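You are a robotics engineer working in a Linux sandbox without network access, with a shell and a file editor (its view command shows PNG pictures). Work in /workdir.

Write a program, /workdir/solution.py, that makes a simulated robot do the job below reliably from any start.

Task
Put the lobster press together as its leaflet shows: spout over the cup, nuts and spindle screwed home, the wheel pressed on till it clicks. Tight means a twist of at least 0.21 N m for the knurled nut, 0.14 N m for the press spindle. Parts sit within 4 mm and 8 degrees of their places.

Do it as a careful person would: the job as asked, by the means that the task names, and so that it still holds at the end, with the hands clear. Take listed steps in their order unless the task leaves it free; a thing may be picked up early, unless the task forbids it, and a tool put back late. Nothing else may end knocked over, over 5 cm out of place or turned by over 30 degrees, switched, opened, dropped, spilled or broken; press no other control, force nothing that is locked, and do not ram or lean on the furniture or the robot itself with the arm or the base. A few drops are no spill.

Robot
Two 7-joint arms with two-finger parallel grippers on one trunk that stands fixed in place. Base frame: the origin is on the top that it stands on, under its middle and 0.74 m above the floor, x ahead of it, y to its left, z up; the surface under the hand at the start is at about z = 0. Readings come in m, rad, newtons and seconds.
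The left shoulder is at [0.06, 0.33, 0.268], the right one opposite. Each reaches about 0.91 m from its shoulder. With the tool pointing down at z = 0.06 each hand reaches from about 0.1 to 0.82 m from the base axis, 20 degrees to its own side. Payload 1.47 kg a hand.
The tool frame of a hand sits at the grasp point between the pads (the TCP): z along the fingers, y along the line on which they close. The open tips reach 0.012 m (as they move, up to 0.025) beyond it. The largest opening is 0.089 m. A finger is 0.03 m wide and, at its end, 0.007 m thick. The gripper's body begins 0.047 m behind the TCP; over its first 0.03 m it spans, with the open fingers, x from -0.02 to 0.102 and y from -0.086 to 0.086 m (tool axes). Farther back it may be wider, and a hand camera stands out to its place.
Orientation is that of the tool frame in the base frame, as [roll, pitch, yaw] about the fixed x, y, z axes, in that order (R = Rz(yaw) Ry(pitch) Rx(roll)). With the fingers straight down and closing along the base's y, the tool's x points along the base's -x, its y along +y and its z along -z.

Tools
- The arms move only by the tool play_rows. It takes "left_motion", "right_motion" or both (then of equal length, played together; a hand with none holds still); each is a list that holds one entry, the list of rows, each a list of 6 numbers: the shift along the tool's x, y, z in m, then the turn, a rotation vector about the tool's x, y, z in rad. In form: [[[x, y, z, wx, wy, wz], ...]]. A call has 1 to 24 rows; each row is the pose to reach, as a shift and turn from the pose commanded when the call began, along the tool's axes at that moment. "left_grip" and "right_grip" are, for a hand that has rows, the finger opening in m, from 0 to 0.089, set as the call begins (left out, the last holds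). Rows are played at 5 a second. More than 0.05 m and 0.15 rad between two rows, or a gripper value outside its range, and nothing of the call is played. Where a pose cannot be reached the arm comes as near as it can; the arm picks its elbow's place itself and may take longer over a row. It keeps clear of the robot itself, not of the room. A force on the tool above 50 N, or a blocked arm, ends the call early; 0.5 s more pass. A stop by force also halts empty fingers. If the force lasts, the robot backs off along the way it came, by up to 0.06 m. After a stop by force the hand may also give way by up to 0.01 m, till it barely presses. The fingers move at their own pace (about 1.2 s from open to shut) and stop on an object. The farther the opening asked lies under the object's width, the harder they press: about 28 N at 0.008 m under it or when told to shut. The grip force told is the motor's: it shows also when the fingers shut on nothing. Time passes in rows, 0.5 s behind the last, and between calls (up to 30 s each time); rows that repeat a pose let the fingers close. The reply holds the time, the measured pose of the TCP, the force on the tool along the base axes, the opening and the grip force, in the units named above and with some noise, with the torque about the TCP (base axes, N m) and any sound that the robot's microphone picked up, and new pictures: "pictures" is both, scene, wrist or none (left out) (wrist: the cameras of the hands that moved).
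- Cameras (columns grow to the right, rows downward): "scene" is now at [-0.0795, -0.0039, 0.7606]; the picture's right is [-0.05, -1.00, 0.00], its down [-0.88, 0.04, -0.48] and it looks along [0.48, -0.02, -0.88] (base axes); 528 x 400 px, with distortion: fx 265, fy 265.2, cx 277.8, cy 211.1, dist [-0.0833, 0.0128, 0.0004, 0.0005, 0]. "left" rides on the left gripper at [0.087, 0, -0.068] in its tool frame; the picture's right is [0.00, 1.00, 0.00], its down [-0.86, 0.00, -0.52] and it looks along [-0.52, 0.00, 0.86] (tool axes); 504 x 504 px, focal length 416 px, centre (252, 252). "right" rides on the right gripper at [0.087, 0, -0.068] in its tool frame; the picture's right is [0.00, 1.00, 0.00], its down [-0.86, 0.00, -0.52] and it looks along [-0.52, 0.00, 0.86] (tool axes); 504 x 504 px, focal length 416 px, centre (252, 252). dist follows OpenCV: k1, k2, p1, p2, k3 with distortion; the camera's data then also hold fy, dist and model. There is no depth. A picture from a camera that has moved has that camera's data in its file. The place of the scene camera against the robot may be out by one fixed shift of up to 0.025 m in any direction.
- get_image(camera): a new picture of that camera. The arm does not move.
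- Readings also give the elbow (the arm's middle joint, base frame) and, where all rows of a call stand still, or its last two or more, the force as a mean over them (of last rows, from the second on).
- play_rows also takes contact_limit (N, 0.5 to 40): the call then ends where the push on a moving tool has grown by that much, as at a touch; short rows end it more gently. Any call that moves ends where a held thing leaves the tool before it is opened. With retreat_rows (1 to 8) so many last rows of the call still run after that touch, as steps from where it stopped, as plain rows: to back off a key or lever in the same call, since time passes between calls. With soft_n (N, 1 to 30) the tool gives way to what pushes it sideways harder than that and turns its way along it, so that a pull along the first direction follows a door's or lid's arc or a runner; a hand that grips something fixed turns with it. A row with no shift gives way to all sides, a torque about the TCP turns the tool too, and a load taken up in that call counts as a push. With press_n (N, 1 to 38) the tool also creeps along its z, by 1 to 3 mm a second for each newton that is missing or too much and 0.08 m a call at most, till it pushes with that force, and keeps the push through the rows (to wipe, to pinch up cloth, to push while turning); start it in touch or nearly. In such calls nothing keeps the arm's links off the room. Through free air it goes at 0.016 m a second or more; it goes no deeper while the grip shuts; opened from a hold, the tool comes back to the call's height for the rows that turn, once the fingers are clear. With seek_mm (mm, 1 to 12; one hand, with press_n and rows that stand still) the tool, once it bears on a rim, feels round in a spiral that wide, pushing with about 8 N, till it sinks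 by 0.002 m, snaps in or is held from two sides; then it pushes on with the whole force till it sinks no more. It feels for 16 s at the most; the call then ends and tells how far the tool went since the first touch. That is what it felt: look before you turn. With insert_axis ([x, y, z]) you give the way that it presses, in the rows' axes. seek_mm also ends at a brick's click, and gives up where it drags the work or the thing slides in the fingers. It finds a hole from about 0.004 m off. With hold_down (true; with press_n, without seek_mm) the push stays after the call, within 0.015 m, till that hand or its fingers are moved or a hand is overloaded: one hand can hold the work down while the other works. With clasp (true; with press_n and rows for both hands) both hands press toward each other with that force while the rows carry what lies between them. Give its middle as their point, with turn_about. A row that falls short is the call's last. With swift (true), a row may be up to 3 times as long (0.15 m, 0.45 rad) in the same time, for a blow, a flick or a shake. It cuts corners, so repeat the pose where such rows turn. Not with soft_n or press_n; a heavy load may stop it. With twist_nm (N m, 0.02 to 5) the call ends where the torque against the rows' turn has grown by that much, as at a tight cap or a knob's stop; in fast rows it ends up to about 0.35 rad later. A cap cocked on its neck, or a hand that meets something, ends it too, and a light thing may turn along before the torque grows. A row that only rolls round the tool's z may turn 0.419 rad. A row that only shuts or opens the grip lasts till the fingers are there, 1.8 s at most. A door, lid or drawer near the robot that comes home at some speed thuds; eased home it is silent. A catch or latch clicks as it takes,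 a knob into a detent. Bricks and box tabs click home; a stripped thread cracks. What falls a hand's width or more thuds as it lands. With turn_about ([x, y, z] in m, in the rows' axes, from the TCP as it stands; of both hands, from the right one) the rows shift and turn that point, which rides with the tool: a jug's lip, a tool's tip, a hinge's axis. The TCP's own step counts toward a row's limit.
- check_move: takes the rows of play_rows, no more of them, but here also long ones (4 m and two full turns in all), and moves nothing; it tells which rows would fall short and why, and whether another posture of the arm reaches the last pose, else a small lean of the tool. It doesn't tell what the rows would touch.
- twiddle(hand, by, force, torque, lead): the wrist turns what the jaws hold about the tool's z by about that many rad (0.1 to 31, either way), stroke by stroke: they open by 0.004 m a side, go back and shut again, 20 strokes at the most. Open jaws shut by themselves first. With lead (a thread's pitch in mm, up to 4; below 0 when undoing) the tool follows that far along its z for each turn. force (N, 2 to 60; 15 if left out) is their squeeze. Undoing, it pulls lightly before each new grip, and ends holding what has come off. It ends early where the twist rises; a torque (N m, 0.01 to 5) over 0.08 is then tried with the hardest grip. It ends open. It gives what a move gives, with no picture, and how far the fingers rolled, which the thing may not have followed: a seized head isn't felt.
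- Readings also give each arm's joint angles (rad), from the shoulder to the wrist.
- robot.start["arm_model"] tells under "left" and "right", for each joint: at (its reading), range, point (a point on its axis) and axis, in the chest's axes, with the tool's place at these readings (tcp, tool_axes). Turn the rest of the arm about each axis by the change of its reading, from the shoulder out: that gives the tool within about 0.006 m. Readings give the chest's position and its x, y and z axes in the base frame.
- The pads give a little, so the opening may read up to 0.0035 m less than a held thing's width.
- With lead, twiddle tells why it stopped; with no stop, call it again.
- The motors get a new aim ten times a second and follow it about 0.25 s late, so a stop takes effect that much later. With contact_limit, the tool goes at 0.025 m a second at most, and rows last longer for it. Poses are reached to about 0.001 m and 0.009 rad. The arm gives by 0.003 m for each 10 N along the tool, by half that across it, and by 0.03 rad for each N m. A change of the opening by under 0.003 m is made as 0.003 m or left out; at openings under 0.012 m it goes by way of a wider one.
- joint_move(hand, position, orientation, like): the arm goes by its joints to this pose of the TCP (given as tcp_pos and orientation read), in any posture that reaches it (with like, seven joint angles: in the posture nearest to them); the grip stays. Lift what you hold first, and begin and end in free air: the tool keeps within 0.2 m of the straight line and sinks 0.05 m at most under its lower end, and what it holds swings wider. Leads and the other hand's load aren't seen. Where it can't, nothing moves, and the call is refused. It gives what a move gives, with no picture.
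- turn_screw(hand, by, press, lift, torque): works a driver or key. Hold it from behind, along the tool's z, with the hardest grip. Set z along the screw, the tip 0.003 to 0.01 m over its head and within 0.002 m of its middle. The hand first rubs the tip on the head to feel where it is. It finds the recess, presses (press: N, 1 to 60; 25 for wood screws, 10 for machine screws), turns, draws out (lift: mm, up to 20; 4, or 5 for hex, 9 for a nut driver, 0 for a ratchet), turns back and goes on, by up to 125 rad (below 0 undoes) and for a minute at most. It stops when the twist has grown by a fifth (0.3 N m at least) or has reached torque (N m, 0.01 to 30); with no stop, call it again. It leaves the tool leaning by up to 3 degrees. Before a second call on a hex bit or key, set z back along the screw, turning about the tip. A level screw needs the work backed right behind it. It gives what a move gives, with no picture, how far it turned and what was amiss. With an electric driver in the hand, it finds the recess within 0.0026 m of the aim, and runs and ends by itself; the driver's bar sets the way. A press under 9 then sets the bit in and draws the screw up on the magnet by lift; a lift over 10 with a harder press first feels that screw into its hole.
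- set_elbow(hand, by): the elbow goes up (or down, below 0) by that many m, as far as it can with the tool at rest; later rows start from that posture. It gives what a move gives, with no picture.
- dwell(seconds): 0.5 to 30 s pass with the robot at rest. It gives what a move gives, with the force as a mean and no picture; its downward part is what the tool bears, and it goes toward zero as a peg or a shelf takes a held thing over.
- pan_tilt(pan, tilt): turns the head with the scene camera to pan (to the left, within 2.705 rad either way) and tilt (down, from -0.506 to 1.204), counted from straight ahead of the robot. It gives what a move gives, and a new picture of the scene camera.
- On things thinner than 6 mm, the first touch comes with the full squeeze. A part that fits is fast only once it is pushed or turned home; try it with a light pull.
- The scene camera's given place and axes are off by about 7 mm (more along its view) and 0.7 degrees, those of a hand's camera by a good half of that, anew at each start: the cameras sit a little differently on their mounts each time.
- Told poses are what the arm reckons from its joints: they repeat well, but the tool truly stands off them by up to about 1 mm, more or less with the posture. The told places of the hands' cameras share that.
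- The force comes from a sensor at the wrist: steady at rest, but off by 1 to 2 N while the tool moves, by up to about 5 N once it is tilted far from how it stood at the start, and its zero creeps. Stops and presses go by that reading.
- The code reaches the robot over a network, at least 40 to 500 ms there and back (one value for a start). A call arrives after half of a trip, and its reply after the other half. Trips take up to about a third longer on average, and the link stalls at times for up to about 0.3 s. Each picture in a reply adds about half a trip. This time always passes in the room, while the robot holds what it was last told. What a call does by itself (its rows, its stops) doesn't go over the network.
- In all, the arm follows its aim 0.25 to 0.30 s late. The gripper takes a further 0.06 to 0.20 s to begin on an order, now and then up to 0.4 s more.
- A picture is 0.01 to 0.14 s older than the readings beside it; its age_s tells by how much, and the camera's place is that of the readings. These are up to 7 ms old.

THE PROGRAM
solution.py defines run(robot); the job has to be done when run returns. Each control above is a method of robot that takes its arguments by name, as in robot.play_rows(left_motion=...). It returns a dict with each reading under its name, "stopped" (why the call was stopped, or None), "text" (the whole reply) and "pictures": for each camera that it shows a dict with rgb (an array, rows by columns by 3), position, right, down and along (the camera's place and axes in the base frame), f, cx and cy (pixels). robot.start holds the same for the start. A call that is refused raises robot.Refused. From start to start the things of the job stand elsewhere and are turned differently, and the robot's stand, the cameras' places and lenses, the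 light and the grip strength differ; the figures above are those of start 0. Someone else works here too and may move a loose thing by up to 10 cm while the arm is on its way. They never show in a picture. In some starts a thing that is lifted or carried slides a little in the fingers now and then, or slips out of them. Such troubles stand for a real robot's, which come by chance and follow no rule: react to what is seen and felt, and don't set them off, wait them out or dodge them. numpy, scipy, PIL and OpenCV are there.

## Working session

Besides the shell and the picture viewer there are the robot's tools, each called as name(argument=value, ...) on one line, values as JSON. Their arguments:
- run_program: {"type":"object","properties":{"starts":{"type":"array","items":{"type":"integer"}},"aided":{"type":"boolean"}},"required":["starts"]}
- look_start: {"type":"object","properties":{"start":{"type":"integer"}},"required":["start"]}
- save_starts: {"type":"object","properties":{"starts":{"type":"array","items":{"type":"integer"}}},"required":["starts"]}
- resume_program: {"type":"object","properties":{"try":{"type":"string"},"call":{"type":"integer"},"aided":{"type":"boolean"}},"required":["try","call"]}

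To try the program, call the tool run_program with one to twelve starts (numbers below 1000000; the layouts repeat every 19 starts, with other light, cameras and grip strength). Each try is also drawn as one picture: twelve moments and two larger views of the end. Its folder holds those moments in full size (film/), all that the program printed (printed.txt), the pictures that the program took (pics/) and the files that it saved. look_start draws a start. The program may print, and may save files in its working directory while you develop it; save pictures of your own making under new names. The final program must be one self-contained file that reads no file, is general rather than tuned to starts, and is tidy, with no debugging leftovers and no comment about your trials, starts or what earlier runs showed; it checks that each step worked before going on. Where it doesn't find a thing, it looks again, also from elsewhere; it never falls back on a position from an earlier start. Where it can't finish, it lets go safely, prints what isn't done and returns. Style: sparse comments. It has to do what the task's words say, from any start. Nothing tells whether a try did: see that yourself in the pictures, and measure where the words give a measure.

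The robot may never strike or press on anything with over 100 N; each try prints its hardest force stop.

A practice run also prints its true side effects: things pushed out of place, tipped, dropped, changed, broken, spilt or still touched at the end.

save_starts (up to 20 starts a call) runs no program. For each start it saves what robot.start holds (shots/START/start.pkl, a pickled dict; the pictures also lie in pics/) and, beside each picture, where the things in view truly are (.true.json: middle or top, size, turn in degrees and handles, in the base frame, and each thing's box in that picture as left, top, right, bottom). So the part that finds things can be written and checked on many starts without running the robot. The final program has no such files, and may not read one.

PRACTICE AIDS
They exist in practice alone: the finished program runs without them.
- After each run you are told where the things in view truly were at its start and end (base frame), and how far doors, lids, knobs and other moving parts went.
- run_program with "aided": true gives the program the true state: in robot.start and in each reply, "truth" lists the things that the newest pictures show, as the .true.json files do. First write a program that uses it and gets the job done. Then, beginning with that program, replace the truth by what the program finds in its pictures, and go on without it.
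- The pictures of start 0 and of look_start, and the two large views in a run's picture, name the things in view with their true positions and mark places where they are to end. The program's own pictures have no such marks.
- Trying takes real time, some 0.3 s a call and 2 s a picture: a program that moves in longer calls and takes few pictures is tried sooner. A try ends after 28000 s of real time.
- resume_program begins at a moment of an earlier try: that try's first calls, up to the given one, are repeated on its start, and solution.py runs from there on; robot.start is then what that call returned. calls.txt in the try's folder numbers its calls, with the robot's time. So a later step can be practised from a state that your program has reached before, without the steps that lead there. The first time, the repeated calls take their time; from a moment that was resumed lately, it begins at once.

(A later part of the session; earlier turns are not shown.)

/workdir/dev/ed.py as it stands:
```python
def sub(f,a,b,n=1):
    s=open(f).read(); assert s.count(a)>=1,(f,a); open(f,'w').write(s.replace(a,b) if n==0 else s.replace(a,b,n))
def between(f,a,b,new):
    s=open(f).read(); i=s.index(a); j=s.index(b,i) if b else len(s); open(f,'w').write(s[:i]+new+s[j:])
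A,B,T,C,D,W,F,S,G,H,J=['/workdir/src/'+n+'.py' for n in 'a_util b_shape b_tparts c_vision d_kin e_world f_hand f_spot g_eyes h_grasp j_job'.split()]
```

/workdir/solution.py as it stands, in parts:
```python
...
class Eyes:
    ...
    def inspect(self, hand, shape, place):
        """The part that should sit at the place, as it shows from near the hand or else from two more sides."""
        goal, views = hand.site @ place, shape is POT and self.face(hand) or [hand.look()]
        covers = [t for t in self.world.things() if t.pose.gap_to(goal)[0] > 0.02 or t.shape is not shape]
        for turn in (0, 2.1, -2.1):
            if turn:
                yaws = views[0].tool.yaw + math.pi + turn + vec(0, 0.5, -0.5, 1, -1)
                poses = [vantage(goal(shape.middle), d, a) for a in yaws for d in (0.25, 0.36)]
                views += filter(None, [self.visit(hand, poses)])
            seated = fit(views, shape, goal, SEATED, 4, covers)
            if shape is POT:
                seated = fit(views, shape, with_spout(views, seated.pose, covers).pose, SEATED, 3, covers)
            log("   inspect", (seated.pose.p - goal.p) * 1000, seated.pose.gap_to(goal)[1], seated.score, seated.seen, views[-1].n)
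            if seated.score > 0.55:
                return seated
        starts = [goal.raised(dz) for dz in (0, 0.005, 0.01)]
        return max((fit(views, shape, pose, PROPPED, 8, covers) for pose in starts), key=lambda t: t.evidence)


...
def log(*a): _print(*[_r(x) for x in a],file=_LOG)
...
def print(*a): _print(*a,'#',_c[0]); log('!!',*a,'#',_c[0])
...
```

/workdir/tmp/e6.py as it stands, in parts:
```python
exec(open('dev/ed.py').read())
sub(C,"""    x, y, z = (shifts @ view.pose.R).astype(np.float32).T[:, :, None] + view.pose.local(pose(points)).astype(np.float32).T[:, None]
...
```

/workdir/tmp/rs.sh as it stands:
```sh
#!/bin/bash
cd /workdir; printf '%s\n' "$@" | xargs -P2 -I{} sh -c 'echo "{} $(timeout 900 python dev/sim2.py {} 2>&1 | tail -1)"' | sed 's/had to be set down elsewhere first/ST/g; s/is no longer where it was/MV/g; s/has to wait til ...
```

```bash
cd /workdir && python - <<'EOF'
exec(open('dev/ed.py').read())
sub(G,"            if seated.score > 0.55:\n","            if seated.score > 0.55 and seated.seen > 0.25:\n")
EOF
python - <<'EOF'
import glob,re
v=[]
for f in glob.glob('/workdir/runs/0[34]*_start*/log.txt'):
    for l in open(f):
        m=re.match(r' +inspect (\[.*?\]) (\S+) (\S+) (\S+) ',l)
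        if m and float(m.group(3))>0.55: v.append(float(m.group(4)))
print(len(v),sorted(v)[:8])
EOF
tmp/rs.sh 3 16.9.nut.180 | cut -c1-120; python dev/final.py && cp solution.py tmp/final_v4.py && rm -rf tmp/src_bak15 && cp -r src tmp/src_bak15 && diff tmp/final_v3.py solution.py
```

```text
870 [0.29, 0.326, 0.419, 0.428, 0.44, 0.452, 0.453, 0.455]
3 3 0 ok | brid l2.0 l0.1 | cpu 28
16.9.nut.180 16 9 ok | foot r3.9 l0.3 !foot: ST. foot l3.4 l0.6 13s; brid r2.4 l0.5 !bridge: MV. brid r4.0 l0.6 3s; nut 
2532 lines; longest 126 ; over 130: [] ; comments 16 docstrings 120
1691c1691,1692
<         if min(score, found.scores[-1] + 0.05) < 0.48 or not coloured_right(view, found):
---
>         mirrors_copper = any(t.shape is BASKET and norm(t.middle - found.middle) < 0.03 for t in self.world.things(part))
>         if min(score, found.scores[-1] + 0.05) < 0.48 or not (mirrors_copper or coloured_right(view, found)):
1734c1735
<             if seated.score > 0.55:
---
>             if seated.score > 0.55 and seated.seen > 0.25:
2091a2093,2094
> # These have too much play to jam, but may end up off centre.
> ROOMY = (BASKET, RAM)
2121a2125,2128
> def off_centre(pose, goal):
>     return norm((pose.p - goal.p)[:2])
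> 
> 
2143,2145c2150,2152
<     def choose(self, step):
<         """A plan that takes a part to its place, or else to a handier spot."""
<         world, planner, shape = self.world, self.planner, step.shape
---
>     def in_sight(self, shape):
>         """Searches the bench if no such part is known, at last doubting all the other parts."""
>         world = self.world
2149a2157,2161
>         return any(t.shape is shape for t in world.loose)
> 
>     def choose(self, step):
>         """A plan that takes a part to its place, or else to a handier spot."""
>         world, planner, shape = self.world, self.planner, step.shape
2151,2153c2163
<         parts = [t for t in parts if norm((t.pose.p - goal.p)[:2]) < 0.03] or parts
<         if not parts:
<             raise Hopeless(f"the {shape.name} is not in sight")
---
>         parts = [t for t in parts if off_centre(t.pose, goal) < 0.03] or parts
2258c2268
<             if above() < 0.003:
---
>             if above() < (0.02 if hand.held.shape in ROOMY else 0.003):
2366c2376
<         end = plan.grasp.on(goal, plan.end_spin)
---
>         end, again = plan.grasp.on(goal, plan.end_spin), off_centre(plan.part.pose, goal) < 0.01
2368a2379,2380
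>             if again and step.shape in ROOMY:
>                 hand.move(hand.pose.shifted((aligned(hand, goal).p - hand.pose.p) * [1, 1, 0]), step=0.001, contact_limit=8)
2376c2388
<         self.accept(hand, step)
---
>         self.accept(hand, step, again)
2378c2390
<     def accept(self, hand, step):
---
>     def accept(self, hand, step, again=False):
2382c2394
<         if not sits_right(found, goal):
---
>         if not sits_right(found, goal) or step.shape in ROOMY and not again and off_centre(found.pose, goal) > 0.0023:
2387a2400,2406
>     def find_in_place(self, step):
>         """The last resort for a part that is nowhere on the bench."""
>         try:
>             self.accept(min(self.hands, key=lambda h: h.parked), step)
>         except Lost as lost:
>             raise Hopeless(f"the {step.shape.name} is not in sight") from lost
> 
2463c2482,2485
<                     self.put(step)
---
>                     if self.in_sight(step.shape):
>                         self.put(step)
>                     else:
>                         self.find_in_place(step)
```

run_program(starts=[168,169,170,171,172,173,174,175,176,177,178,179])

```text
start 168: the program ran to its end; ended at 1326 s after 455 calls; force stops 0; side effects: none; picture: runs/044_start168/film.png
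truly, at the start (base frame, m): juice pot middle [0.365, 0.155, 0.033], turned -70.0 degrees; strainer basket middle [0.292, 0.348, 0.041], turned -56.0 degrees; press ram middle [0.226, 0.108, 0.049], turned -165.0 degrees; sauce cup middle [0.076, 0.111, 0.016], turned -125.0 degrees; column foot middle [0.416, -0.032, 0.009], turned -5.0 degrees; fluted column middle [0.419, -0.278, 0.058], turned -89.0 degrees; column foot middle [0.445, -0.38, 0.017], turned -96.0 degrees; fluted column middle [0.42, -0.338, 0.058], turned -89.0 degrees; press bridge middle [0.179, -0.42, 0.014], turned 6.0 degrees; knurled nut middle [0.329, -0.181, 0.013], turned 24.0 degrees; knurled nut middle [0.267, -0.197, 0.013], turned -111.0 degrees; press spindle middle [0.497, -0.279, 0.029], turned 100.0 degrees; hand wheel middle [0.082, -0.176, 0.014], turned 83.0 degrees; lobster press leaflet middle [0.573, -0.031, 0.133], turned -90.0 degrees; parts board middle [0.34, -0.359, 0.019], turned -89.0 degrees
truly, at the end (base frame, m): juice pot middle [0.322, -0.046, 0.053], turned -90.0 degrees; strainer basket middle [0.336, -0.046, 0.065], turned -56.0 degrees; press ram middle [0.336, -0.045, 0.077], turned -165.0 degrees; sauce cup middle [0.253, -0.047, 0.036], turned -135.0 degrees; column foot middle [0.336, -0.127, 0.029], turned -25.0 degrees; fluted column middle [0.336, -0.126, 0.088], turned 128.0 degrees; column foot middle [0.336, 0.035, 0.029], turned 14.0 degrees; fluted column middle [0.336, 0.033, 0.088], turned -89.0 degrees; press bridge middle [0.336, -0.046, 0.147], turned 90.0 degrees; knurled nut middle [0.336, -0.126, 0.168], turned 1.0 degrees; knurled nut middle [0.336, 0.034, 0.168], turned -131.0 degrees; press spindle middle [0.336, -0.046,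 0.157], turned 114.0 degrees; hand wheel middle [0.336, -0.046, 0.185], turned 86.0 degrees; parts board middle [0.34, -0.359, 0.019], turned -89.0 degrees
The foot: had to be set down elsewhere first.
The column: slipped out of the fingers.
The press is put together.

start 169: the program ran to its end; ended at 1374 s after 457 calls; force stops 0; side effects: none; picture: runs/044_start169/film.png
truly, at the start (base frame, m): juice pot middle [0.348, 0.151, 0.033], turned -58.0 degrees; strainer basket middle [0.452, 0.335, 0.041], turned 34.0 degrees; press ram middle [0.271, 0.336, 0.049], turned 132.0 degrees; sauce cup middle [0.144, 0.002, 0.016], turned 7.0 degrees; column foot middle [0.116, 0.066, 0.009], turned -160.0 degrees; fluted column middle [0.407, -0.144, 0.058], turned -87.0 degrees; column foot middle [0.292, -0.302, 0.017], turned -135.0 degrees; fluted column middle [0.41, -0.204, 0.058], turned -87.0 degrees; press bridge middle [0.239, -0.132, 0.017], turned 170.0 degrees; knurled nut middle [0.095, -0.176, 0.013], turned -168.0 degrees; press spindle middle [0.414, -0.03, 0.029], turned -3.0 degrees; hand wheel middle [0.431, -0.296, 0.022], turned 75.0 degrees; lobster press leaflet middle [0.578, 0.03, 0.133], turned -89.0 degrees; parts board middle [0.331, -0.228, 0.019], turned -87.0 degrees
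truly, at the end (base frame, m): juice pot middle [0.321, 0.004, 0.053], turned -90.0 degrees; strainer basket middle [0.336, 0.004, 0.065], turned 64.0 degrees; press ram middle [0.336, 0.004, 0.077], turned 113.0 degrees; sauce cup middle [0.254, 0.004, 0.038], turned 16.0 degrees; column foot middle [0.337, 0.084, 0.029], turned -149.0 degrees; fluted column middle [0.337, 0.084, 0.088], turned -86.0 degrees; column foot middle [0.336, -0.077, 0.029], turned 5.0 degrees; fluted column middle [0.335, -0.076, 0.088], turned -86.0 degrees; press bridge middle [0.337, 0.003, 0.147], turned 90.0 degrees; knurled nut middle [0.336, 0.084, 0.168], turned -172.0 degrees; knurled nut middle [0.336, -0.076, 0.168], turned 39.0 degrees; press spindle middle [0.337, 0.003, 0.157], turned -49.0 degrees; hand wheel middle [0.337, 0.003, 0.185], turned 90.0 degrees
The nut: has to wait till the wheel is moved.
The nut: is no longer where it was.
The press is put together.

start 170: the program ran to its end; ended at 1258 s after 449 calls; force stops 0; side effects: none; picture: runs/044_start170/film.png
truly, at the start (base frame, m): juice pot middle [0.42, 0.052, 0.033], turned -17.0 degrees; strainer basket middle [0.282, 0.165, 0.041], turned -16.0 degrees; press ram middle [0.08, 0.111, 0.049], turned -116.0 degrees; sauce cup middle [0.266, 0.068, 0.016], turned -96.0 degrees; column foot middle [0.611, -0.368, 0.009], turned 89.0 degrees; fluted column middle [0.452, -0.304, 0.058], turned -87.0 degrees; column foot middle [0.217, -0.126, 0.009], turned -107.0 degrees; fluted column middle [0.454, -0.364, 0.058], turned -87.0 degrees; press bridge middle [0.212, -0.454, 0.014], turned 34.0 degrees; knurled nut middle [0.3, -0.23, 0.013], turned 172.0 degrees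; knurled nut middle [0.413, -0.404, 0.021], turned 72.0 degrees; press spindle middle [0.457, -0.114, 0.029], turned 172.0 degrees; hand wheel middle [0.471, -0.529, 0.015], turned 138.0 degrees; lobster press leaflet middle [0.618, -0.058, 0.133], turned -90.0 degrees; parts board middle [0.376, -0.388, 0.019], turned -87.0 degrees
truly, at the end (base frame, m): juice pot middle [0.371, -0.096, 0.053], turned -91.0 degrees; strainer basket middle [0.386, -0.096, 0.065], turned 23.0 degrees; press ram middle [0.386, -0.095, 0.077], turned -118.0 degrees; sauce cup middle [0.304, -0.096, 0.036], turned -153.0 degrees; column foot middle [0.386, -0.175, 0.029], turned 149.0 degrees; fluted column middle [0.387, -0.016, 0.088], turned -86.0 degrees; column foot middle [0.386, -0.015, 0.029], turned -108.0 degrees; fluted column middle [0.387, -0.176, 0.088], turned -86.0 degrees; press bridge middle [0.386, -0.096, 0.147], turned 90.0 degrees; knurled nut middle [0.386, -0.176, 0.168], turned 147.0 degrees; knurled nut middle [0.386, -0.016, 0.168], turned 52.0 degrees; press spindle middle [0.386, -0.096, 0.157], turned 126.0 degrees; hand wheel middle [0.386, -0.096, 0.185], turned 150.0 degrees; parts board middle [0.376, -0.388, 0.019], turned -87.0 degrees
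The wheel: slipped out of the fingers.
The wheel: slipped out of the fingers.
The press is put together.

start 171: the program ran to its end; ended at 1380 s after 482 calls; force stops 0; side effects: none; picture: runs/044_start171/film.png
truly, at the start (base frame, m): juice pot middle [0.39, 0.245, 0.033], turned -28.0 degrees; strainer basket middle [0.463, 0.413, 0.041], turned -158.0 degrees; press ram middle [0.278, 0.39, 0.049], turned -132.0 degrees; sauce cup middle [0.149, 0.093, 0.016], turned 6.0 degrees; column foot middle [0.392, -0.283, 0.017], turned -138.0 degrees; fluted column middle [0.415, -0.142, 0.058], turned -91.0 degrees; column foot middle [0.219, 0.099, 0.009], turned 83.0 degrees; fluted column middle [0.413, -0.202, 0.058], turned -91.0 degrees; press bridge middle [0.173, -0.17, 0.009], turned -85.0 degrees; knurled nut middle [0.253, -0.055, 0.013], turned 127.0 degrees; knurled nut middle [0.55, -0.223, 0.013], turned 85.0 degrees; press spindle middle [0.468, -0.053, 0.029], turned -169.0 degrees; hand wheel middle [0.268, -0.368, 0.015], turned -25.0 degrees; lobster press leaflet middle [0.619, 0.095, 0.133], turned -87.0 degrees; parts board middle [0.333, -0.22, 0.019], turned -91.0 degrees
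truly, at the end (base frame, m): juice pot middle [0.371, 0.053, 0.053], turned -90.0 degrees; strainer basket middle [0.386, 0.053, 0.065], turned -178.0 degrees; press ram middle [0.387, 0.054, 0.077], turned -131.0 degrees; sauce cup middle [0.303, 0.055, 0.036], turned 46.0 degrees; column foot middle [0.386, -0.027, 0.029], turned -144.0 degrees; fluted column middle [0.386, 0.134, 0.088], turned -72.0 degrees; column foot middle [0.386, 0.134, 0.029], turned -70.0 degrees; fluted column middle [0.385, -0.026, 0.088], turned -91.0 degrees; press bridge middle [0.387, 0.053, 0.147], turned -90.0 degrees; knurled nut middle [0.386, 0.134, 0.168], turned 105.0 degrees; knurled nut middle [0.386, -0.026, 0.168], turned -7.0 degrees; press spindle middle [0.387, 0.053, 0.157], turned -116.0 degrees; hand wheel middle [0.387, 0.053, 0.185], turned -28.0 degrees
The foot: slipped out of the fingers.
The foot: slipped out of the fingers.
The bridge: slipped out of the fingers.
The press is put together.

start 172: the program ran to its end; ended at 1419 s after 490 calls; force stops 0; side effects: none; picture: runs/044_start172/film.png
truly, at the start (base frame, m): juice pot middle [0.37, 0.354, 0.033], turned 92.0 degrees; strainer basket middle [0.345, 0.499, 0.041], turned 14.0 degrees; press ram middle [0.221, 0.169, 0.049], turned -122.0 degrees; sauce cup middle [0.144, 0.012, 0.016], turned 171.0 degrees; column foot middle [0.225, 0.074, 0.009], turned -71.0 degrees; fluted column middle [0.446, -0.078, 0.058], turned -90.0 degrees; column foot middle [0.212, -0.089, 0.009], turned 171.0 degrees; fluted column middle [0.446, -0.138, 0.058], turned -90.0 degrees; press bridge middle [0.19, -0.243, 0.009], turned -93.0 degrees; knurled nut middle [0.357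, -0.193, 0.021], turned -101.0 degrees; knurled nut middle [0.328, -0.036, 0.018], turned 100.0 degrees; press spindle middle [0.529, -0.265, 0.013], turned -147.0 degrees; hand wheel middle [0.367, -0.348, 0.014], turned -155.0 degrees; parts board middle [0.366, -0.158, 0.019], turned -90.0 degrees; lobster press leaflet middle [0.62, 0.104, 0.133], turned -90.0 degrees
truly, at the end (base frame, m): juice pot middle [0.371, 0.103, 0.053], turned -91.0 degrees; strainer basket middle [0.387, 0.104, 0.065], turned 13.0 degrees; press ram middle [0.386, 0.105, 0.077], turned -121.0 degrees; sauce cup middle [0.303, 0.104, 0.036], turned -178.0 degrees; column foot middle [0.385, 0.184, 0.029], turned -170.0 degrees; fluted column middle [0.386, 0.023, 0.088], turned -90.0 degrees; column foot middle [0.386, 0.023, 0.029], turned -73.0 degrees; fluted column middle [0.386, 0.184, 0.088], turned -120.0 degrees; press bridge middle [0.386, 0.104, 0.147], turned -90.0 degrees; knurled nut middle [0.386, 0.184, 0.168], turned -128.0 degrees; knurled nut middle [0.386, 0.024, 0.168], turned 76.0 degrees; press spindle middle [0.386, 0.104, 0.157], turned -100.0 degrees; hand wheel middle [0.386, 0.104, 0.185], turned 30.0 degrees; parts board middle [0.366, -0.158, 0.019], turned -90.0 degrees
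The foot: slipped out of the fingers.
The wheel: slipped out of the fingers.
The wheel: had to be set down elsewhere first.
The press is put together.

start 173: the program ran to its end; ended at 1419 s after 511 calls; force stops 0; side effects: none; picture: runs/044_start173/film.png
truly, at the start (base frame, m): juice pot middle [0.419, 0.02, 0.033], turned -164.0 degrees; strainer basket middle [0.285, 0.235, 0.041], turned -96.0 degrees; press ram middle [0.217, -0.044, 0.049], turned 152.0 degrees; sauce cup middle [0.099, 0.031, 0.016], turned 161.0 degrees; column foot middle [0.468, -0.321, 0.009], turned -98.0 degrees; fluted column middle [0.446, -0.378, 0.058], turned -90.0 degrees; column foot middle [0.187, -0.168, 0.009], turned 0.0 degrees; fluted column middle [0.446, -0.438, 0.058], turned -90.0 degrees; press bridge middle [0.184, -0.489, 0.014], turned -152.0 degrees; knurled nut middle [0.47, -0.263, 0.013], turned 177.0 degrees; knurled nut middle [0.313, -0.612, 0.013], turned 172.0 degrees; hand wheel middle [0.483, -0.536, 0.02], turned 165.0 degrees; parts board middle [0.366, -0.458, 0.019], turned -90.0 degrees; lobster press leaflet middle [0.611, -0.247, 0.133], turned -90.0 degrees
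truly, at the end (base frame, m): juice pot middle [0.372, -0.197, 0.053], turned -90.0 degrees; strainer basket middle [0.387, -0.196, 0.065], turned -116.0 degrees; press ram middle [0.387, -0.196, 0.077], turned 153.0 degrees; sauce cup middle [0.304, -0.196, 0.036], turned 161.0 degrees; column foot middle [0.386, -0.275, 0.029], turned -167.0 degrees; fluted column middle [0.386, -0.116, 0.088], turned -90.0 degrees; column foot middle [0.386, -0.116, 0.029], turned 0.0 degrees; fluted column middle [0.387, -0.276, 0.088], turned -89.0 degrees; press bridge middle [0.386, -0.195, 0.147], turned -90.0 degrees; knurled nut middle [0.386, -0.276, 0.168], turned 154.0 degrees; knurled nut middle [0.386, -0.116, 0.168], turned 146.0 degrees; press spindle middle [0.386, -0.195, 0.157], turned 44.0 degrees; hand wheel middle [0.386, -0.195, 0.185], turned 149.0 degrees; parts board middle [0.366, -0.458, 0.019], turned -90.0 degrees; spinach layer middle [0.314, 0.54, 0.013], turned -90.0 degrees
The foot: had to be set down elsewhere first.
The spindle: slipped out of the fingers.
The spindle: had to be set down elsewhere first.
The press is put together.

start 174: the program ran to its end; ended at 1326 s after 419 calls; force stops 0; side effects: none; picture: runs/044_start174/film.png
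truly, at the start (base frame, m): juice pot middle [0.191, 0.04, 0.033], turned 84.0 degrees; strainer basket middle [0.564, 0.328, 0.041], turned -130.0 degrees; press ram middle [0.294, 0.277, 0.049], turned -8.0 degrees; sauce cup middle [0.278, 0.19, 0.016], turned 154.0 degrees; column foot middle [0.412, 0.194, 0.009], turned 35.0 degrees; fluted column middle [0.446, -0.128, 0.058], turned -90.0 degrees; column foot middle [0.219, -0.076, 0.009], turned 97.0 degrees; fluted column middle [0.446, -0.188, 0.058], turned -90.0 degrees; press bridge middle [0.28, -0.208, 0.017], turned -90.0 degrees; knurled nut middle [0.404, -0.373, 0.013], turned -22.0 degrees; knurled nut middle [0.352, -0.25, 0.021], turned 90.0 degrees; press spindle middle [0.182, -0.207, 0.029], turned -60.0 degrees; hand wheel middle [0.485, -0.279, 0.02], turned 83.0 degrees; parts board middle [0.366, -0.208, 0.019], turned -90.0 degrees; lobster press leaflet middle [0.615, 0.027, 0.133], turned -86.0 degrees
truly, at the end (base frame, m): juice pot middle [0.371, 0.053, 0.053], turned -90.0 degrees; strainer basket middle [0.386, 0.054, 0.065], turned -130.0 degrees; press ram middle [0.387, 0.055, 0.077], turned -9.0 degrees; sauce cup middle [0.304, 0.055, 0.036], turned -146.0 degrees; column foot middle [0.387, 0.134, 0.029], turned 35.0 degrees; fluted column middle [0.386, -0.025, 0.088], turned -91.0 degrees; column foot middle [0.386, -0.027, 0.029], turned -123.0 degrees; fluted column middle [0.386, 0.135, 0.088], turned -90.0 degrees; press bridge middle [0.386, 0.054, 0.147], turned -90.0 degrees; knurled nut middle [0.386, 0.134, 0.168], turned -32.0 degrees; knurled nut middle [0.386, -0.026, 0.168], turned 66.0 degrees; press spindle middle [0.386, 0.054, 0.157], turned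 -127.0 degrees; hand wheel middle [0.386, 0.054, 0.185], turned 90.0 degrees; parts board middle [0.366, -0.208, 0.019], turned -90.0 degrees
The press is put together.

start 175: the program ran to its end; ended at 1376 s after 440 calls; force stops 0; side effects: none; picture: runs/044_start175/film.png
truly, at the start (base frame, m): juice pot middle [0.351, 0.14, 0.033], turned 13.0 degrees; strainer basket middle [0.499, 0.331, 0.041], turned 79.0 degrees; press ram middle [0.19, -0.07, 0.049], turned -10.0 degrees; sauce cup middle [0.118, 0.195, 0.016], turned 47.0 degrees; column foot middle [0.203, -0.187, 0.009], turned 35.0 degrees; fluted column middle [0.446, -0.228, 0.058], turned -90.0 degrees; column foot middle [0.14, -0.208, 0.009], turned -113.0 degrees; fluted column middle [0.446, -0.288, 0.058], turned -90.0 degrees; press bridge middle [0.28, -0.308, 0.017], turned -90.0 degrees; knurled nut middle [0.393, -0.178, 0.013], turned -76.0 degrees; knurled nut middle [0.289, -0.457, 0.013], turned 94.0 degrees; press spindle middle [0.388, -0.228, 0.038], turned -90.0 degrees; hand wheel middle [0.418, -0.363, 0.022], turned -90.0 degrees; parts board middle [0.366, -0.308, 0.019], turned -90.0 degrees; lobster press leaflet middle [0.596, -0.016, 0.133], turned -89.0 degrees
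truly, at the end (base frame, m): juice pot middle [0.372, -0.046, 0.053], turned -91.0 degrees; strainer basket middle [0.387, -0.047, 0.065], turned 109.0 degrees; press ram middle [0.387, -0.046, 0.077], turned -10.0 degrees; sauce cup middle [0.304, -0.046, 0.036], turned 108.0 degrees; column foot middle [0.387, 0.034, 0.029], turned 43.0 degrees; fluted column middle [0.385, 0.034, 0.088], turned -95.0 degrees; column foot middle [0.387, -0.127, 0.029], turned 48.0 degrees; fluted column middle [0.386, -0.125, 0.088], turned -91.0 degrees; press bridge middle [0.387, -0.047, 0.147], turned -90.0 degrees; knurled nut middle [0.386, -0.126, 0.168], turned -100.0 degrees; knurled nut middle [0.386, 0.034, 0.168], turned 64.0 degrees; press spindle middle [0.387, -0.047, 0.157], turned -87.0 degrees; hand wheel middle [0.387, -0.047, 0.185], turned -90.0 degrees; parts board middle [0.366, -0.308, 0.019], turned -90.0 degrees
The pot: is no longer where it was.
The press is put together.

start 176: the program ran to its end; ended at 1567 s after 506 calls; force stops 0; side effects: none; picture: runs/044_start176/film.png
truly, at the start (base frame, m): juice pot middle [0.429, -0.01, 0.033], turned -72.0 degrees; strainer basket middle [0.348, 0.153, 0.041], turned 45.0 degrees; press ram middle [0.231, -0.111, 0.049], turned -124.0 degrees; sauce cup middle [0.175, -0.019, 0.016], turned 162.0 degrees; column foot middle [0.454, -0.343, 0.013], turned 122.0 degrees; fluted column middle [0.461, -0.393, 0.058], turned -93.0 degrees; column foot middle [0.26, -0.656, 0.009], turned -148.0 degrees; fluted column middle [0.458, -0.453, 0.058], turned -93.0 degrees; press bridge middle [0.166, -0.519, 0.009], turned -92.0 degrees; knurled nut middle [0.213, -0.322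, 0.013], turned 156.0 degrees; knurled nut middle [0.299, -0.503, 0.021], turned -53.0 degrees; press spindle middle [0.224, -0.202, 0.029], turned 144.0 degrees; hand wheel middle [0.49, -0.577, 0.02], turned -115.0 degrees; lobster press leaflet middle [0.621, -0.156, 0.133], turned -90.0 degrees
truly, at the end (base frame, m): juice pot middle [0.372, -0.195, 0.053], turned -91.0 degrees; strainer basket middle [0.387, -0.197, 0.065], turned 73.0 degrees; press ram middle [0.387, -0.196, 0.077], turned -122.0 degrees; sauce cup middle [0.304, -0.197, 0.036], turned 121.0 degrees; column foot middle [0.385, -0.276, 0.029], turned -49.0 degrees; fluted column middle [0.385, -0.116, 0.088], turned -97.0 degrees; column foot middle [0.385, -0.116, 0.029], turned -88.0 degrees; fluted column middle [0.386, -0.276, 0.088], turned -93.0 degrees; press bridge middle [0.386, -0.197, 0.147], turned -90.0 degrees; knurled nut middle [0.386, -0.116, 0.168], turned 115.0 degrees; knurled nut middle [0.386, -0.276, 0.168], turned -38.0 degrees; press spindle middle [0.386, -0.197, 0.157], turned 109.0 degrees; hand wheel middle [0.386, -0.197, 0.185], turned -89.0 degrees; parts board middle [0.377, -0.469, 0.019], turned -93.0 degrees; spinach layer middle [0.314, 0.54, 0.013], turned -90.0 degrees
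The foot: had to be set down elsewhere first.
The nut: doesn't show in its place.
The nut: had to be set down elsewhere first.
The press is put together.

start 177: the program ran to its end; ended at 1408 s after 444 calls; force stops 0; side effects: none; picture: runs/044_start177/film.png
truly, at the start (base frame, m): juice pot middle [0.428, 0.18, 0.033], turned 95.0 degrees; strainer basket middle [0.503, 0.389, 0.041], turned -150.0 degrees; press ram middle [0.246, 0.208, 0.049], turned -46.0 degrees; sauce cup middle [0.157, -0.034, 0.016], turned 68.0 degrees; column foot middle [0.148, 0.08, 0.009], turned -90.0 degrees; fluted column middle [0.446, -0.178, 0.058], turned -90.0 degrees; column foot middle [0.45, -0.125, 0.009], turned 167.0 degrees; fluted column middle [0.446, -0.238, 0.058], turned -90.0 degrees; press bridge middle [0.218, -0.305, 0.014], turned 64.0 degrees; knurled nut middle [0.297, -0.443, 0.013], turned -123.0 degrees; knurled nut middle [0.172, -0.153, 0.013], turned 13.0 degrees; press spindle middle [0.224, 0.107, 0.029], turned -148.0 degrees; hand wheel middle [0.418, -0.313, 0.022], turned -90.0 degrees; lobster press leaflet middle [0.616, -0.002, 0.133], turned -92.0 degrees; parts board middle [0.366, -0.258, 0.019], turned -90.0 degrees
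truly, at the end (base frame, m): juice pot middle [0.371, 0.004, 0.053], turned -90.0 degrees; strainer basket middle [0.385, 0.003, 0.065], turned 150.0 degrees; press ram middle [0.385, 0.004, 0.077], turned -46.0 degrees; sauce cup middle [0.304, 0.004, 0.036], turned 48.0 degrees; column foot middle [0.386, 0.085, 0.029], turned 59.0 degrees; fluted column middle [0.386, 0.084, 0.088], turned -91.0 degrees; column foot middle [0.385, -0.076, 0.029], turned -53.0 degrees; fluted column middle [0.387, -0.076, 0.088], turned -91.0 degrees; press bridge middle [0.386, 0.003, 0.147], turned 90.0 degrees; knurled nut middle [0.386, -0.076, 0.168], turned -150.0 degrees; knurled nut middle [0.386, 0.084, 0.168], turned -40.0 degrees; press spindle middle [0.386, 0.003, 0.157], turned -65.0 degrees; hand wheel middle [0.386, 0.003, 0.185], turned -90.0 degrees; parts board middle [0.366, -0.258, 0.019], turned -90.0 degrees
The foot: had to be set down elsewhere first.
The press is put together.

start 178: the program ran to its end; ended at 1309 s after 442 calls; force stops 0; side effects: none; picture: runs/044_start178/film.png
truly, at the start (base frame, m): juice pot middle [0.352, 0.157, 0.033], turned -173.0 degrees; strainer basket middle [0.529, 0.218, 0.041], turned -80.0 degrees; press ram middle [0.357, 0.338, 0.049], turned 87.0 degrees; sauce cup middle [0.237, 0.173, 0.016], turned -66.0 degrees; column foot middle [0.191, -0.049, 0.009], turned 27.0 degrees; fluted column middle [0.446, -0.232, 0.058], turned -90.0 degrees; column foot middle [0.251, 0.075, 0.009], turned -151.0 degrees; fluted column middle [0.446, -0.292, 0.058], turned -90.0 degrees; press bridge middle [0.297, -0.452, 0.015], turned 78.0 degrees; knurled nut middle [0.159, -0.11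, 0.013], turned 159.0 degrees; knurled nut middle [0.244, -0.112, 0.013], turned 49.0 degrees; press spindle middle [0.39, -0.512, 0.029], turned 105.0 degrees; hand wheel middle [0.507, -0.393, 0.015], turned 98.0 degrees; parts board middle [0.366, -0.313, 0.019], turned -90.0 degrees; lobster press leaflet middle [0.597, -0.072, 0.133], turned -88.0 degrees
truly, at the end (base frame, m): juice pot middle [0.371, -0.046, 0.053], turned -90.0 degrees; strainer basket middle [0.386, -0.046, 0.065], turned -81.0 degrees; press ram middle [0.387, -0.047, 0.077], turned 87.0 degrees; sauce cup middle [0.304, -0.045, 0.036], turned -72.0 degrees; column foot middle [0.386, 0.033, 0.029], turned 27.0 degrees; fluted column middle [0.386, 0.035, 0.088], turned -86.0 degrees; column foot middle [0.386, -0.125, 0.029], turned -72.0 degrees; fluted column middle [0.386, -0.125, 0.088], turned -89.0 degrees; press bridge middle [0.386, -0.045, 0.147], turned 90.0 degrees; knurled nut middle [0.386, 0.034, 0.168], turned 138.0 degrees; knurled nut middle [0.386, -0.126, 0.168], turned 25.0 degrees; press spindle middle [0.386, -0.045, 0.157], turned 69.0 degrees; hand wheel middle [0.386, -0.045, 0.185], turned 90.0 degrees; parts board middle [0.366, -0.313, 0.019], turned -90.0 degrees
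The cup: is no longer where it was.
The press is put together.

start 179: the program ran to its end; ended at 1541 s after 449 calls; force stops 0; side effects: none; picture: runs/044_start179/film.png
truly, at the start (base frame, m): juice pot middle [0.348, 0.274, 0.033], turned 18.0 degrees; strainer basket middle [0.352, 0.436, 0.041], turned -67.0 degrees; press ram middle [0.218, 0.399, 0.049], turned 106.0 degrees; sauce cup middle [0.126, 0.214, 0.016], turned 148.0 degrees; column foot middle [0.121, -0.095, 0.009], turned 87.0 degrees; fluted column middle [0.396, -0.078, 0.058], turned -90.0 degrees; column foot middle [0.321, -0.021, 0.009], turned -77.0 degrees; fluted column middle [0.396, -0.138, 0.058], turned -90.0 degrees; press bridge middle [0.164, -0.252, 0.009], turned -75.0 degrees; knurled nut middle [0.132, 0.049, 0.013], turned 166.0 degrees; knurled nut middle [0.278, -0.329, 0.013], turned -172.0 degrees; press spindle middle [0.188, 0.074, 0.029], turned -27.0 degrees; hand wheel middle [0.393, -0.234, 0.022], turned 112.0 degrees; lobster press leaflet middle [0.557, 0.073, 0.133], turned -89.0 degrees; parts board middle [0.316, -0.158, 0.019], turned -90.0 degrees
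truly, at the end (base frame, m): juice pot middle [0.321, 0.105, 0.053], turned -90.0 degrees; strainer basket middle [0.337, 0.104, 0.065], turned -87.0 degrees; press ram middle [0.337, 0.104, 0.077], turned 147.0 degrees; sauce cup middle [0.254, 0.104, 0.036], turned 127.0 degrees; column foot middle [0.335, 0.184, 0.029], turned 167.0 degrees; fluted column middle [0.337, 0.184, 0.088], turned -90.0 degrees; column foot middle [0.336, 0.023, 0.029], turned 143.0 degrees; fluted column middle [0.337, 0.024, 0.088], turned -90.0 degrees; press bridge middle [0.335, 0.105, 0.147], turned 90.0 degrees; knurled nut middle [0.336, 0.184, 0.168], turned 144.0 degrees; knurled nut middle [0.336, 0.024, 0.168], turned 168.0 degrees; press spindle middle [0.335, 0.105, 0.157], turned -95.0 degrees; hand wheel middle [0.335, 0.105, 0.185], turned 90.0 degrees
The press is put together.
```

```bash
cd /workdir && cmp solution.py tmp/final_v4.py && echo same && wc -l solution.py && ls runs | tail -15 && ls runs/044_start169 2>/dev/null
```

```text
same
2531 solution.py
043_start3
043_start6
043_start9
044_start168
044_start169
044_start170
044_start171
044_start172
044_start173
044_start174
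044_start175
044_start176
044_start177
044_start178
044_start179
calls.txt
film
film.png
pics
printed.txt
solution.py
```

```bash
cd /workdir && grep -n "open(\|np.load\|pickle\|imwrite\|imread\|truth\|\.save" solution.py | head -20; echo ---; grep -n "#" solution.py | head -80
```

```text
---
109:# ---------------------------------------------------------------- shapes (given in mm)
353:# ---------------------------------------------------------------- the press (sizes in mm)
431:# ---------------------------------------------------------------- pictures
684:# ---------------------------------------------------------------- arms
686:# Link, place at zero joint angles (from the foot of the right arm) and radius, in mm.
783:# ---------------------------------------------------------------- what is where
789:# The room as seen from the press, which is fixed to the bench: side wall, back wall, end of the bench.
874:# ---------------------------------------------------------------- moving a hand
1245:# ---------------------------------------------------------------- telling parts in pictures
1250:# Flipped about this height (mm), a part looks much the same.
1458:# ---------------------------------------------------------------- finding things
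1741:# ---------------------------------------------------------------- choosing a grasp
1743:# Cost, point between the pads, width there and how far the tips reach past that point (mm).
1760:# Costs: above the first a plan is awkward, above the second out of the question.
2090:# ---------------------------------------------------------------- the job
2093:# These have too much play to jam, but may end up off centre.
```

View /workdir/runs/044_start169/film.png

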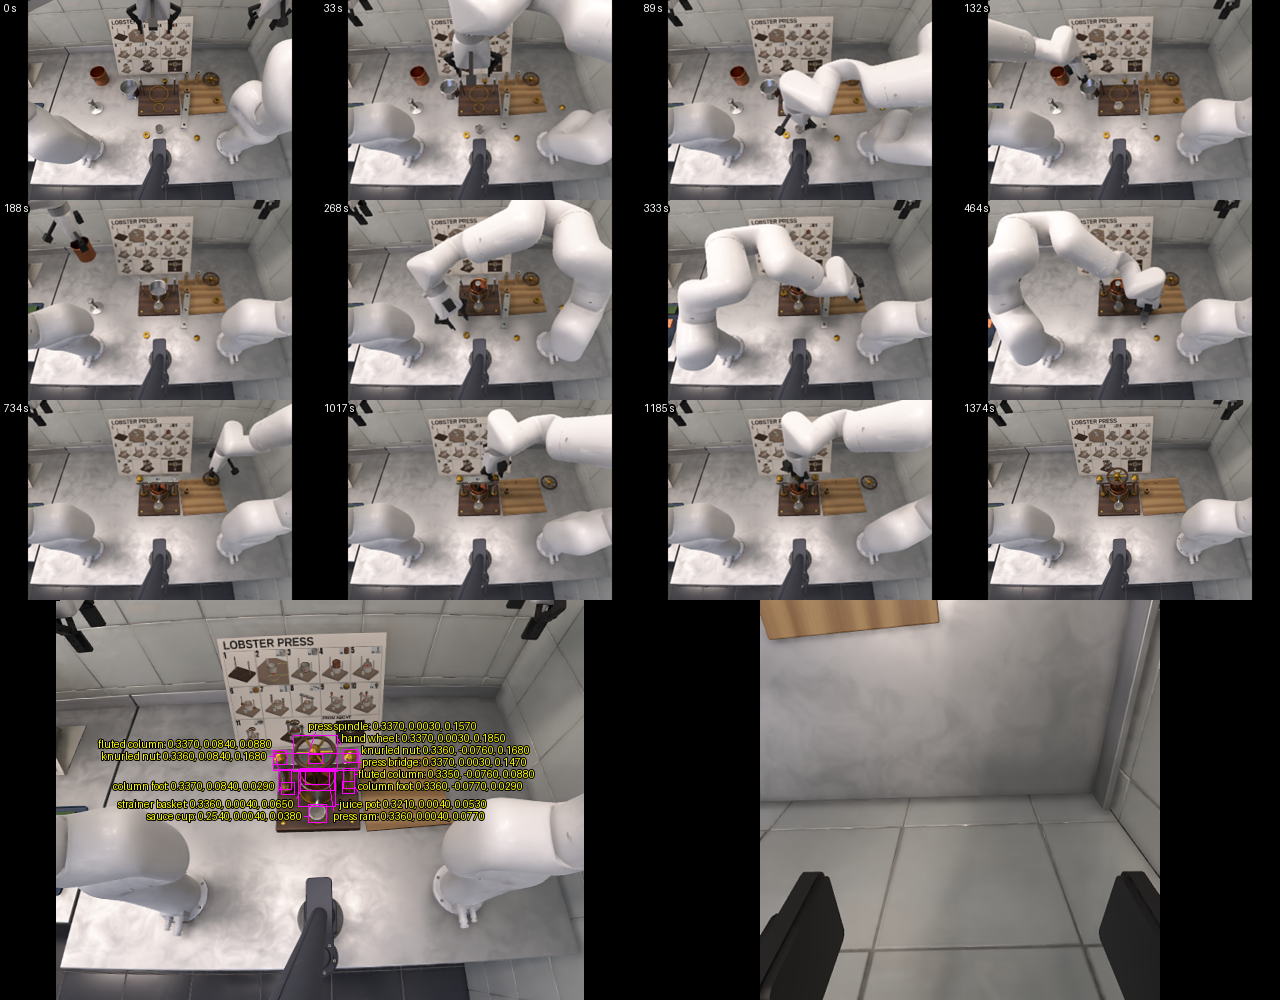

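```bash
cd /workdir && cat runs/044_start169/printed.txt | tail -60; ls runs/044_start169/film; ls runs/044_start169/pics | head -50
```

```text
The nut: has to wait till the wheel is moved.
The nut: is no longer where it was.
The press is put together.
00_0s.png
01_33s.png
02_89s.png
03_132s.png
04_188s.png
05_268s.png
06_333s.png
07_464s.png
08_734s.png
09_1017s.png
10_1185s.png
11_1374s.png
000_left.json
000_left.png
000_right.json
000_right.png
000_scene.json
000_scene.png
001_scene.json
001_scene.png
006_left.json
006_left.png
010_left.json
010_left.png
014_left.json
014_left.png
019_right.json
019_right.png
023_right.json
023_right.png
027_right.json
027_right.png
031_right.json
031_right.png
035_right.json
035_right.png
040_right.json
040_right.png
043_right.json
043_right.png
053_right.json
053_right.png
060_right.json
060_right.png
067_left.json
067_left.png
070_left.json
070_left.png
079_left.json
079_left.png
090_left.json
090_left.png
094_left.json
094_left.png
097_left.json
097_left.png
100_left.json
100_left.png
109_left.json
109_left.png
118_left.json
118_left.png
```

```bash
cd /workdir && sed -n 1,110p runs/044_start169/calls.txt | cut -c1-170; ls runs/044_start169/pics/*.png | wc -l
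```

```text
1 0.1 s get_image
2 5.0 s joint_move
3 6.5 s joint_move
4 7.7 s play_rows
5 7.8 s get_image
6 13.9 s joint_move
7 15.0 s play_rows
8 15.2 s get_image
9 19.0 s joint_move
10 20.1 s play_rows
11 20.3 s get_image
12 23.8 s joint_move
13 25.7 s joint_move
14 26.8 s play_rows
15 27.0 s get_image
16 33.1 s joint_move
17 34.2 s play_rows
18 34.4 s get_image
19 38.5 s joint_move
20 39.6 s play_rows
21 39.8 s get_image
22 73.1 s joint_move
23 74.3 s play_rows
24 74.4 s get_image
25 78.9 s joint_move
26 80.0 s play_rows
27 80.2 s get_image
28 88.6 s joint_move
29 90.1 s play_rows
30 91.2 s play_rows
31 91.4 s get_image
32 95.2 s play_rows
33 95.4 s get_image
34 97.5 s play_rows
35 99.5 s play_rows
36 101.0 s play_rows
37 102.9 s play_rows
38 104.7 s play_rows
39 106.2 s joint_move
40 107.9 s play_rows
41 108.1 s get_image
42 109.3 s play_rows
43 110.5 s play_rows
44 112.4 s play_rows
45 113.7 s play_rows
46 115.7 s play_rows
47 115.8 s get_image
48 118.0 s play_rows
49 121.0 s joint_move
50 124.1 s joint_move
51 126.0 s play_rows
52 127.1 s play_rows
53 127.3 s get_image
54 131.7 s play_rows
55 131.8 s get_image
56 135.1 s play_rows
57 136.8 s play_rows
58 138.3 s play_rows
59 140.2 s play_rows
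60 142.5 s play_rows
61 144.5 s joint_move
62 147.4 s play_rows
63 147.6 s get_image
64 149.0 s play_rows
65 150.1 s play_rows
66 152.4 s play_rows
67 153.8 s play_rows
68 155.6 s play_rows
69 157.4 s joint_move
70 159.3 s play_rows
71 160.4 s play_rows
72 160.6 s get_image
73 166.0 s joint_move
74 167.1 s play_rows
75 167.3 s get_image
76 172.0 s joint_move
77 173.9 s play_rows
78 174.0 s get_image
79 177.8 s play_rows
80 178.0 s get_image
81 180.2 s play_rows
82 182.1 s play_rows
83 183.9 s play_rows
84 185.8 s play_rows
85 188.1 s play_rows
86 194.3 s joint_move
87 196.1 s play_rows
88 196.2 s get_image
89 197.5 s play_rows
90 198.6 s play_rows
91 200.7 s play_rows
92 203.4 s play_rows
93 205.2 s play_rows
94 206.3 s play_rows
95 208.3 s play_rows
96 208.4 s get_image
97 212.7 s play_rows
98 219.6 s joint_move
99 221.0 s play_rows
100 222.2 s play_rows
101 222.4 s get_image
102 226.3 s play_rows
103 226.5 s get_image
104 228.7 s play_rows
105 230.7 s play_rows
106 232.2 s play_rows
107 234.1 s play_rows
108 237.0 s play_rows
109 239.7 s joint_move
110 242.2 s play_rows
78
```

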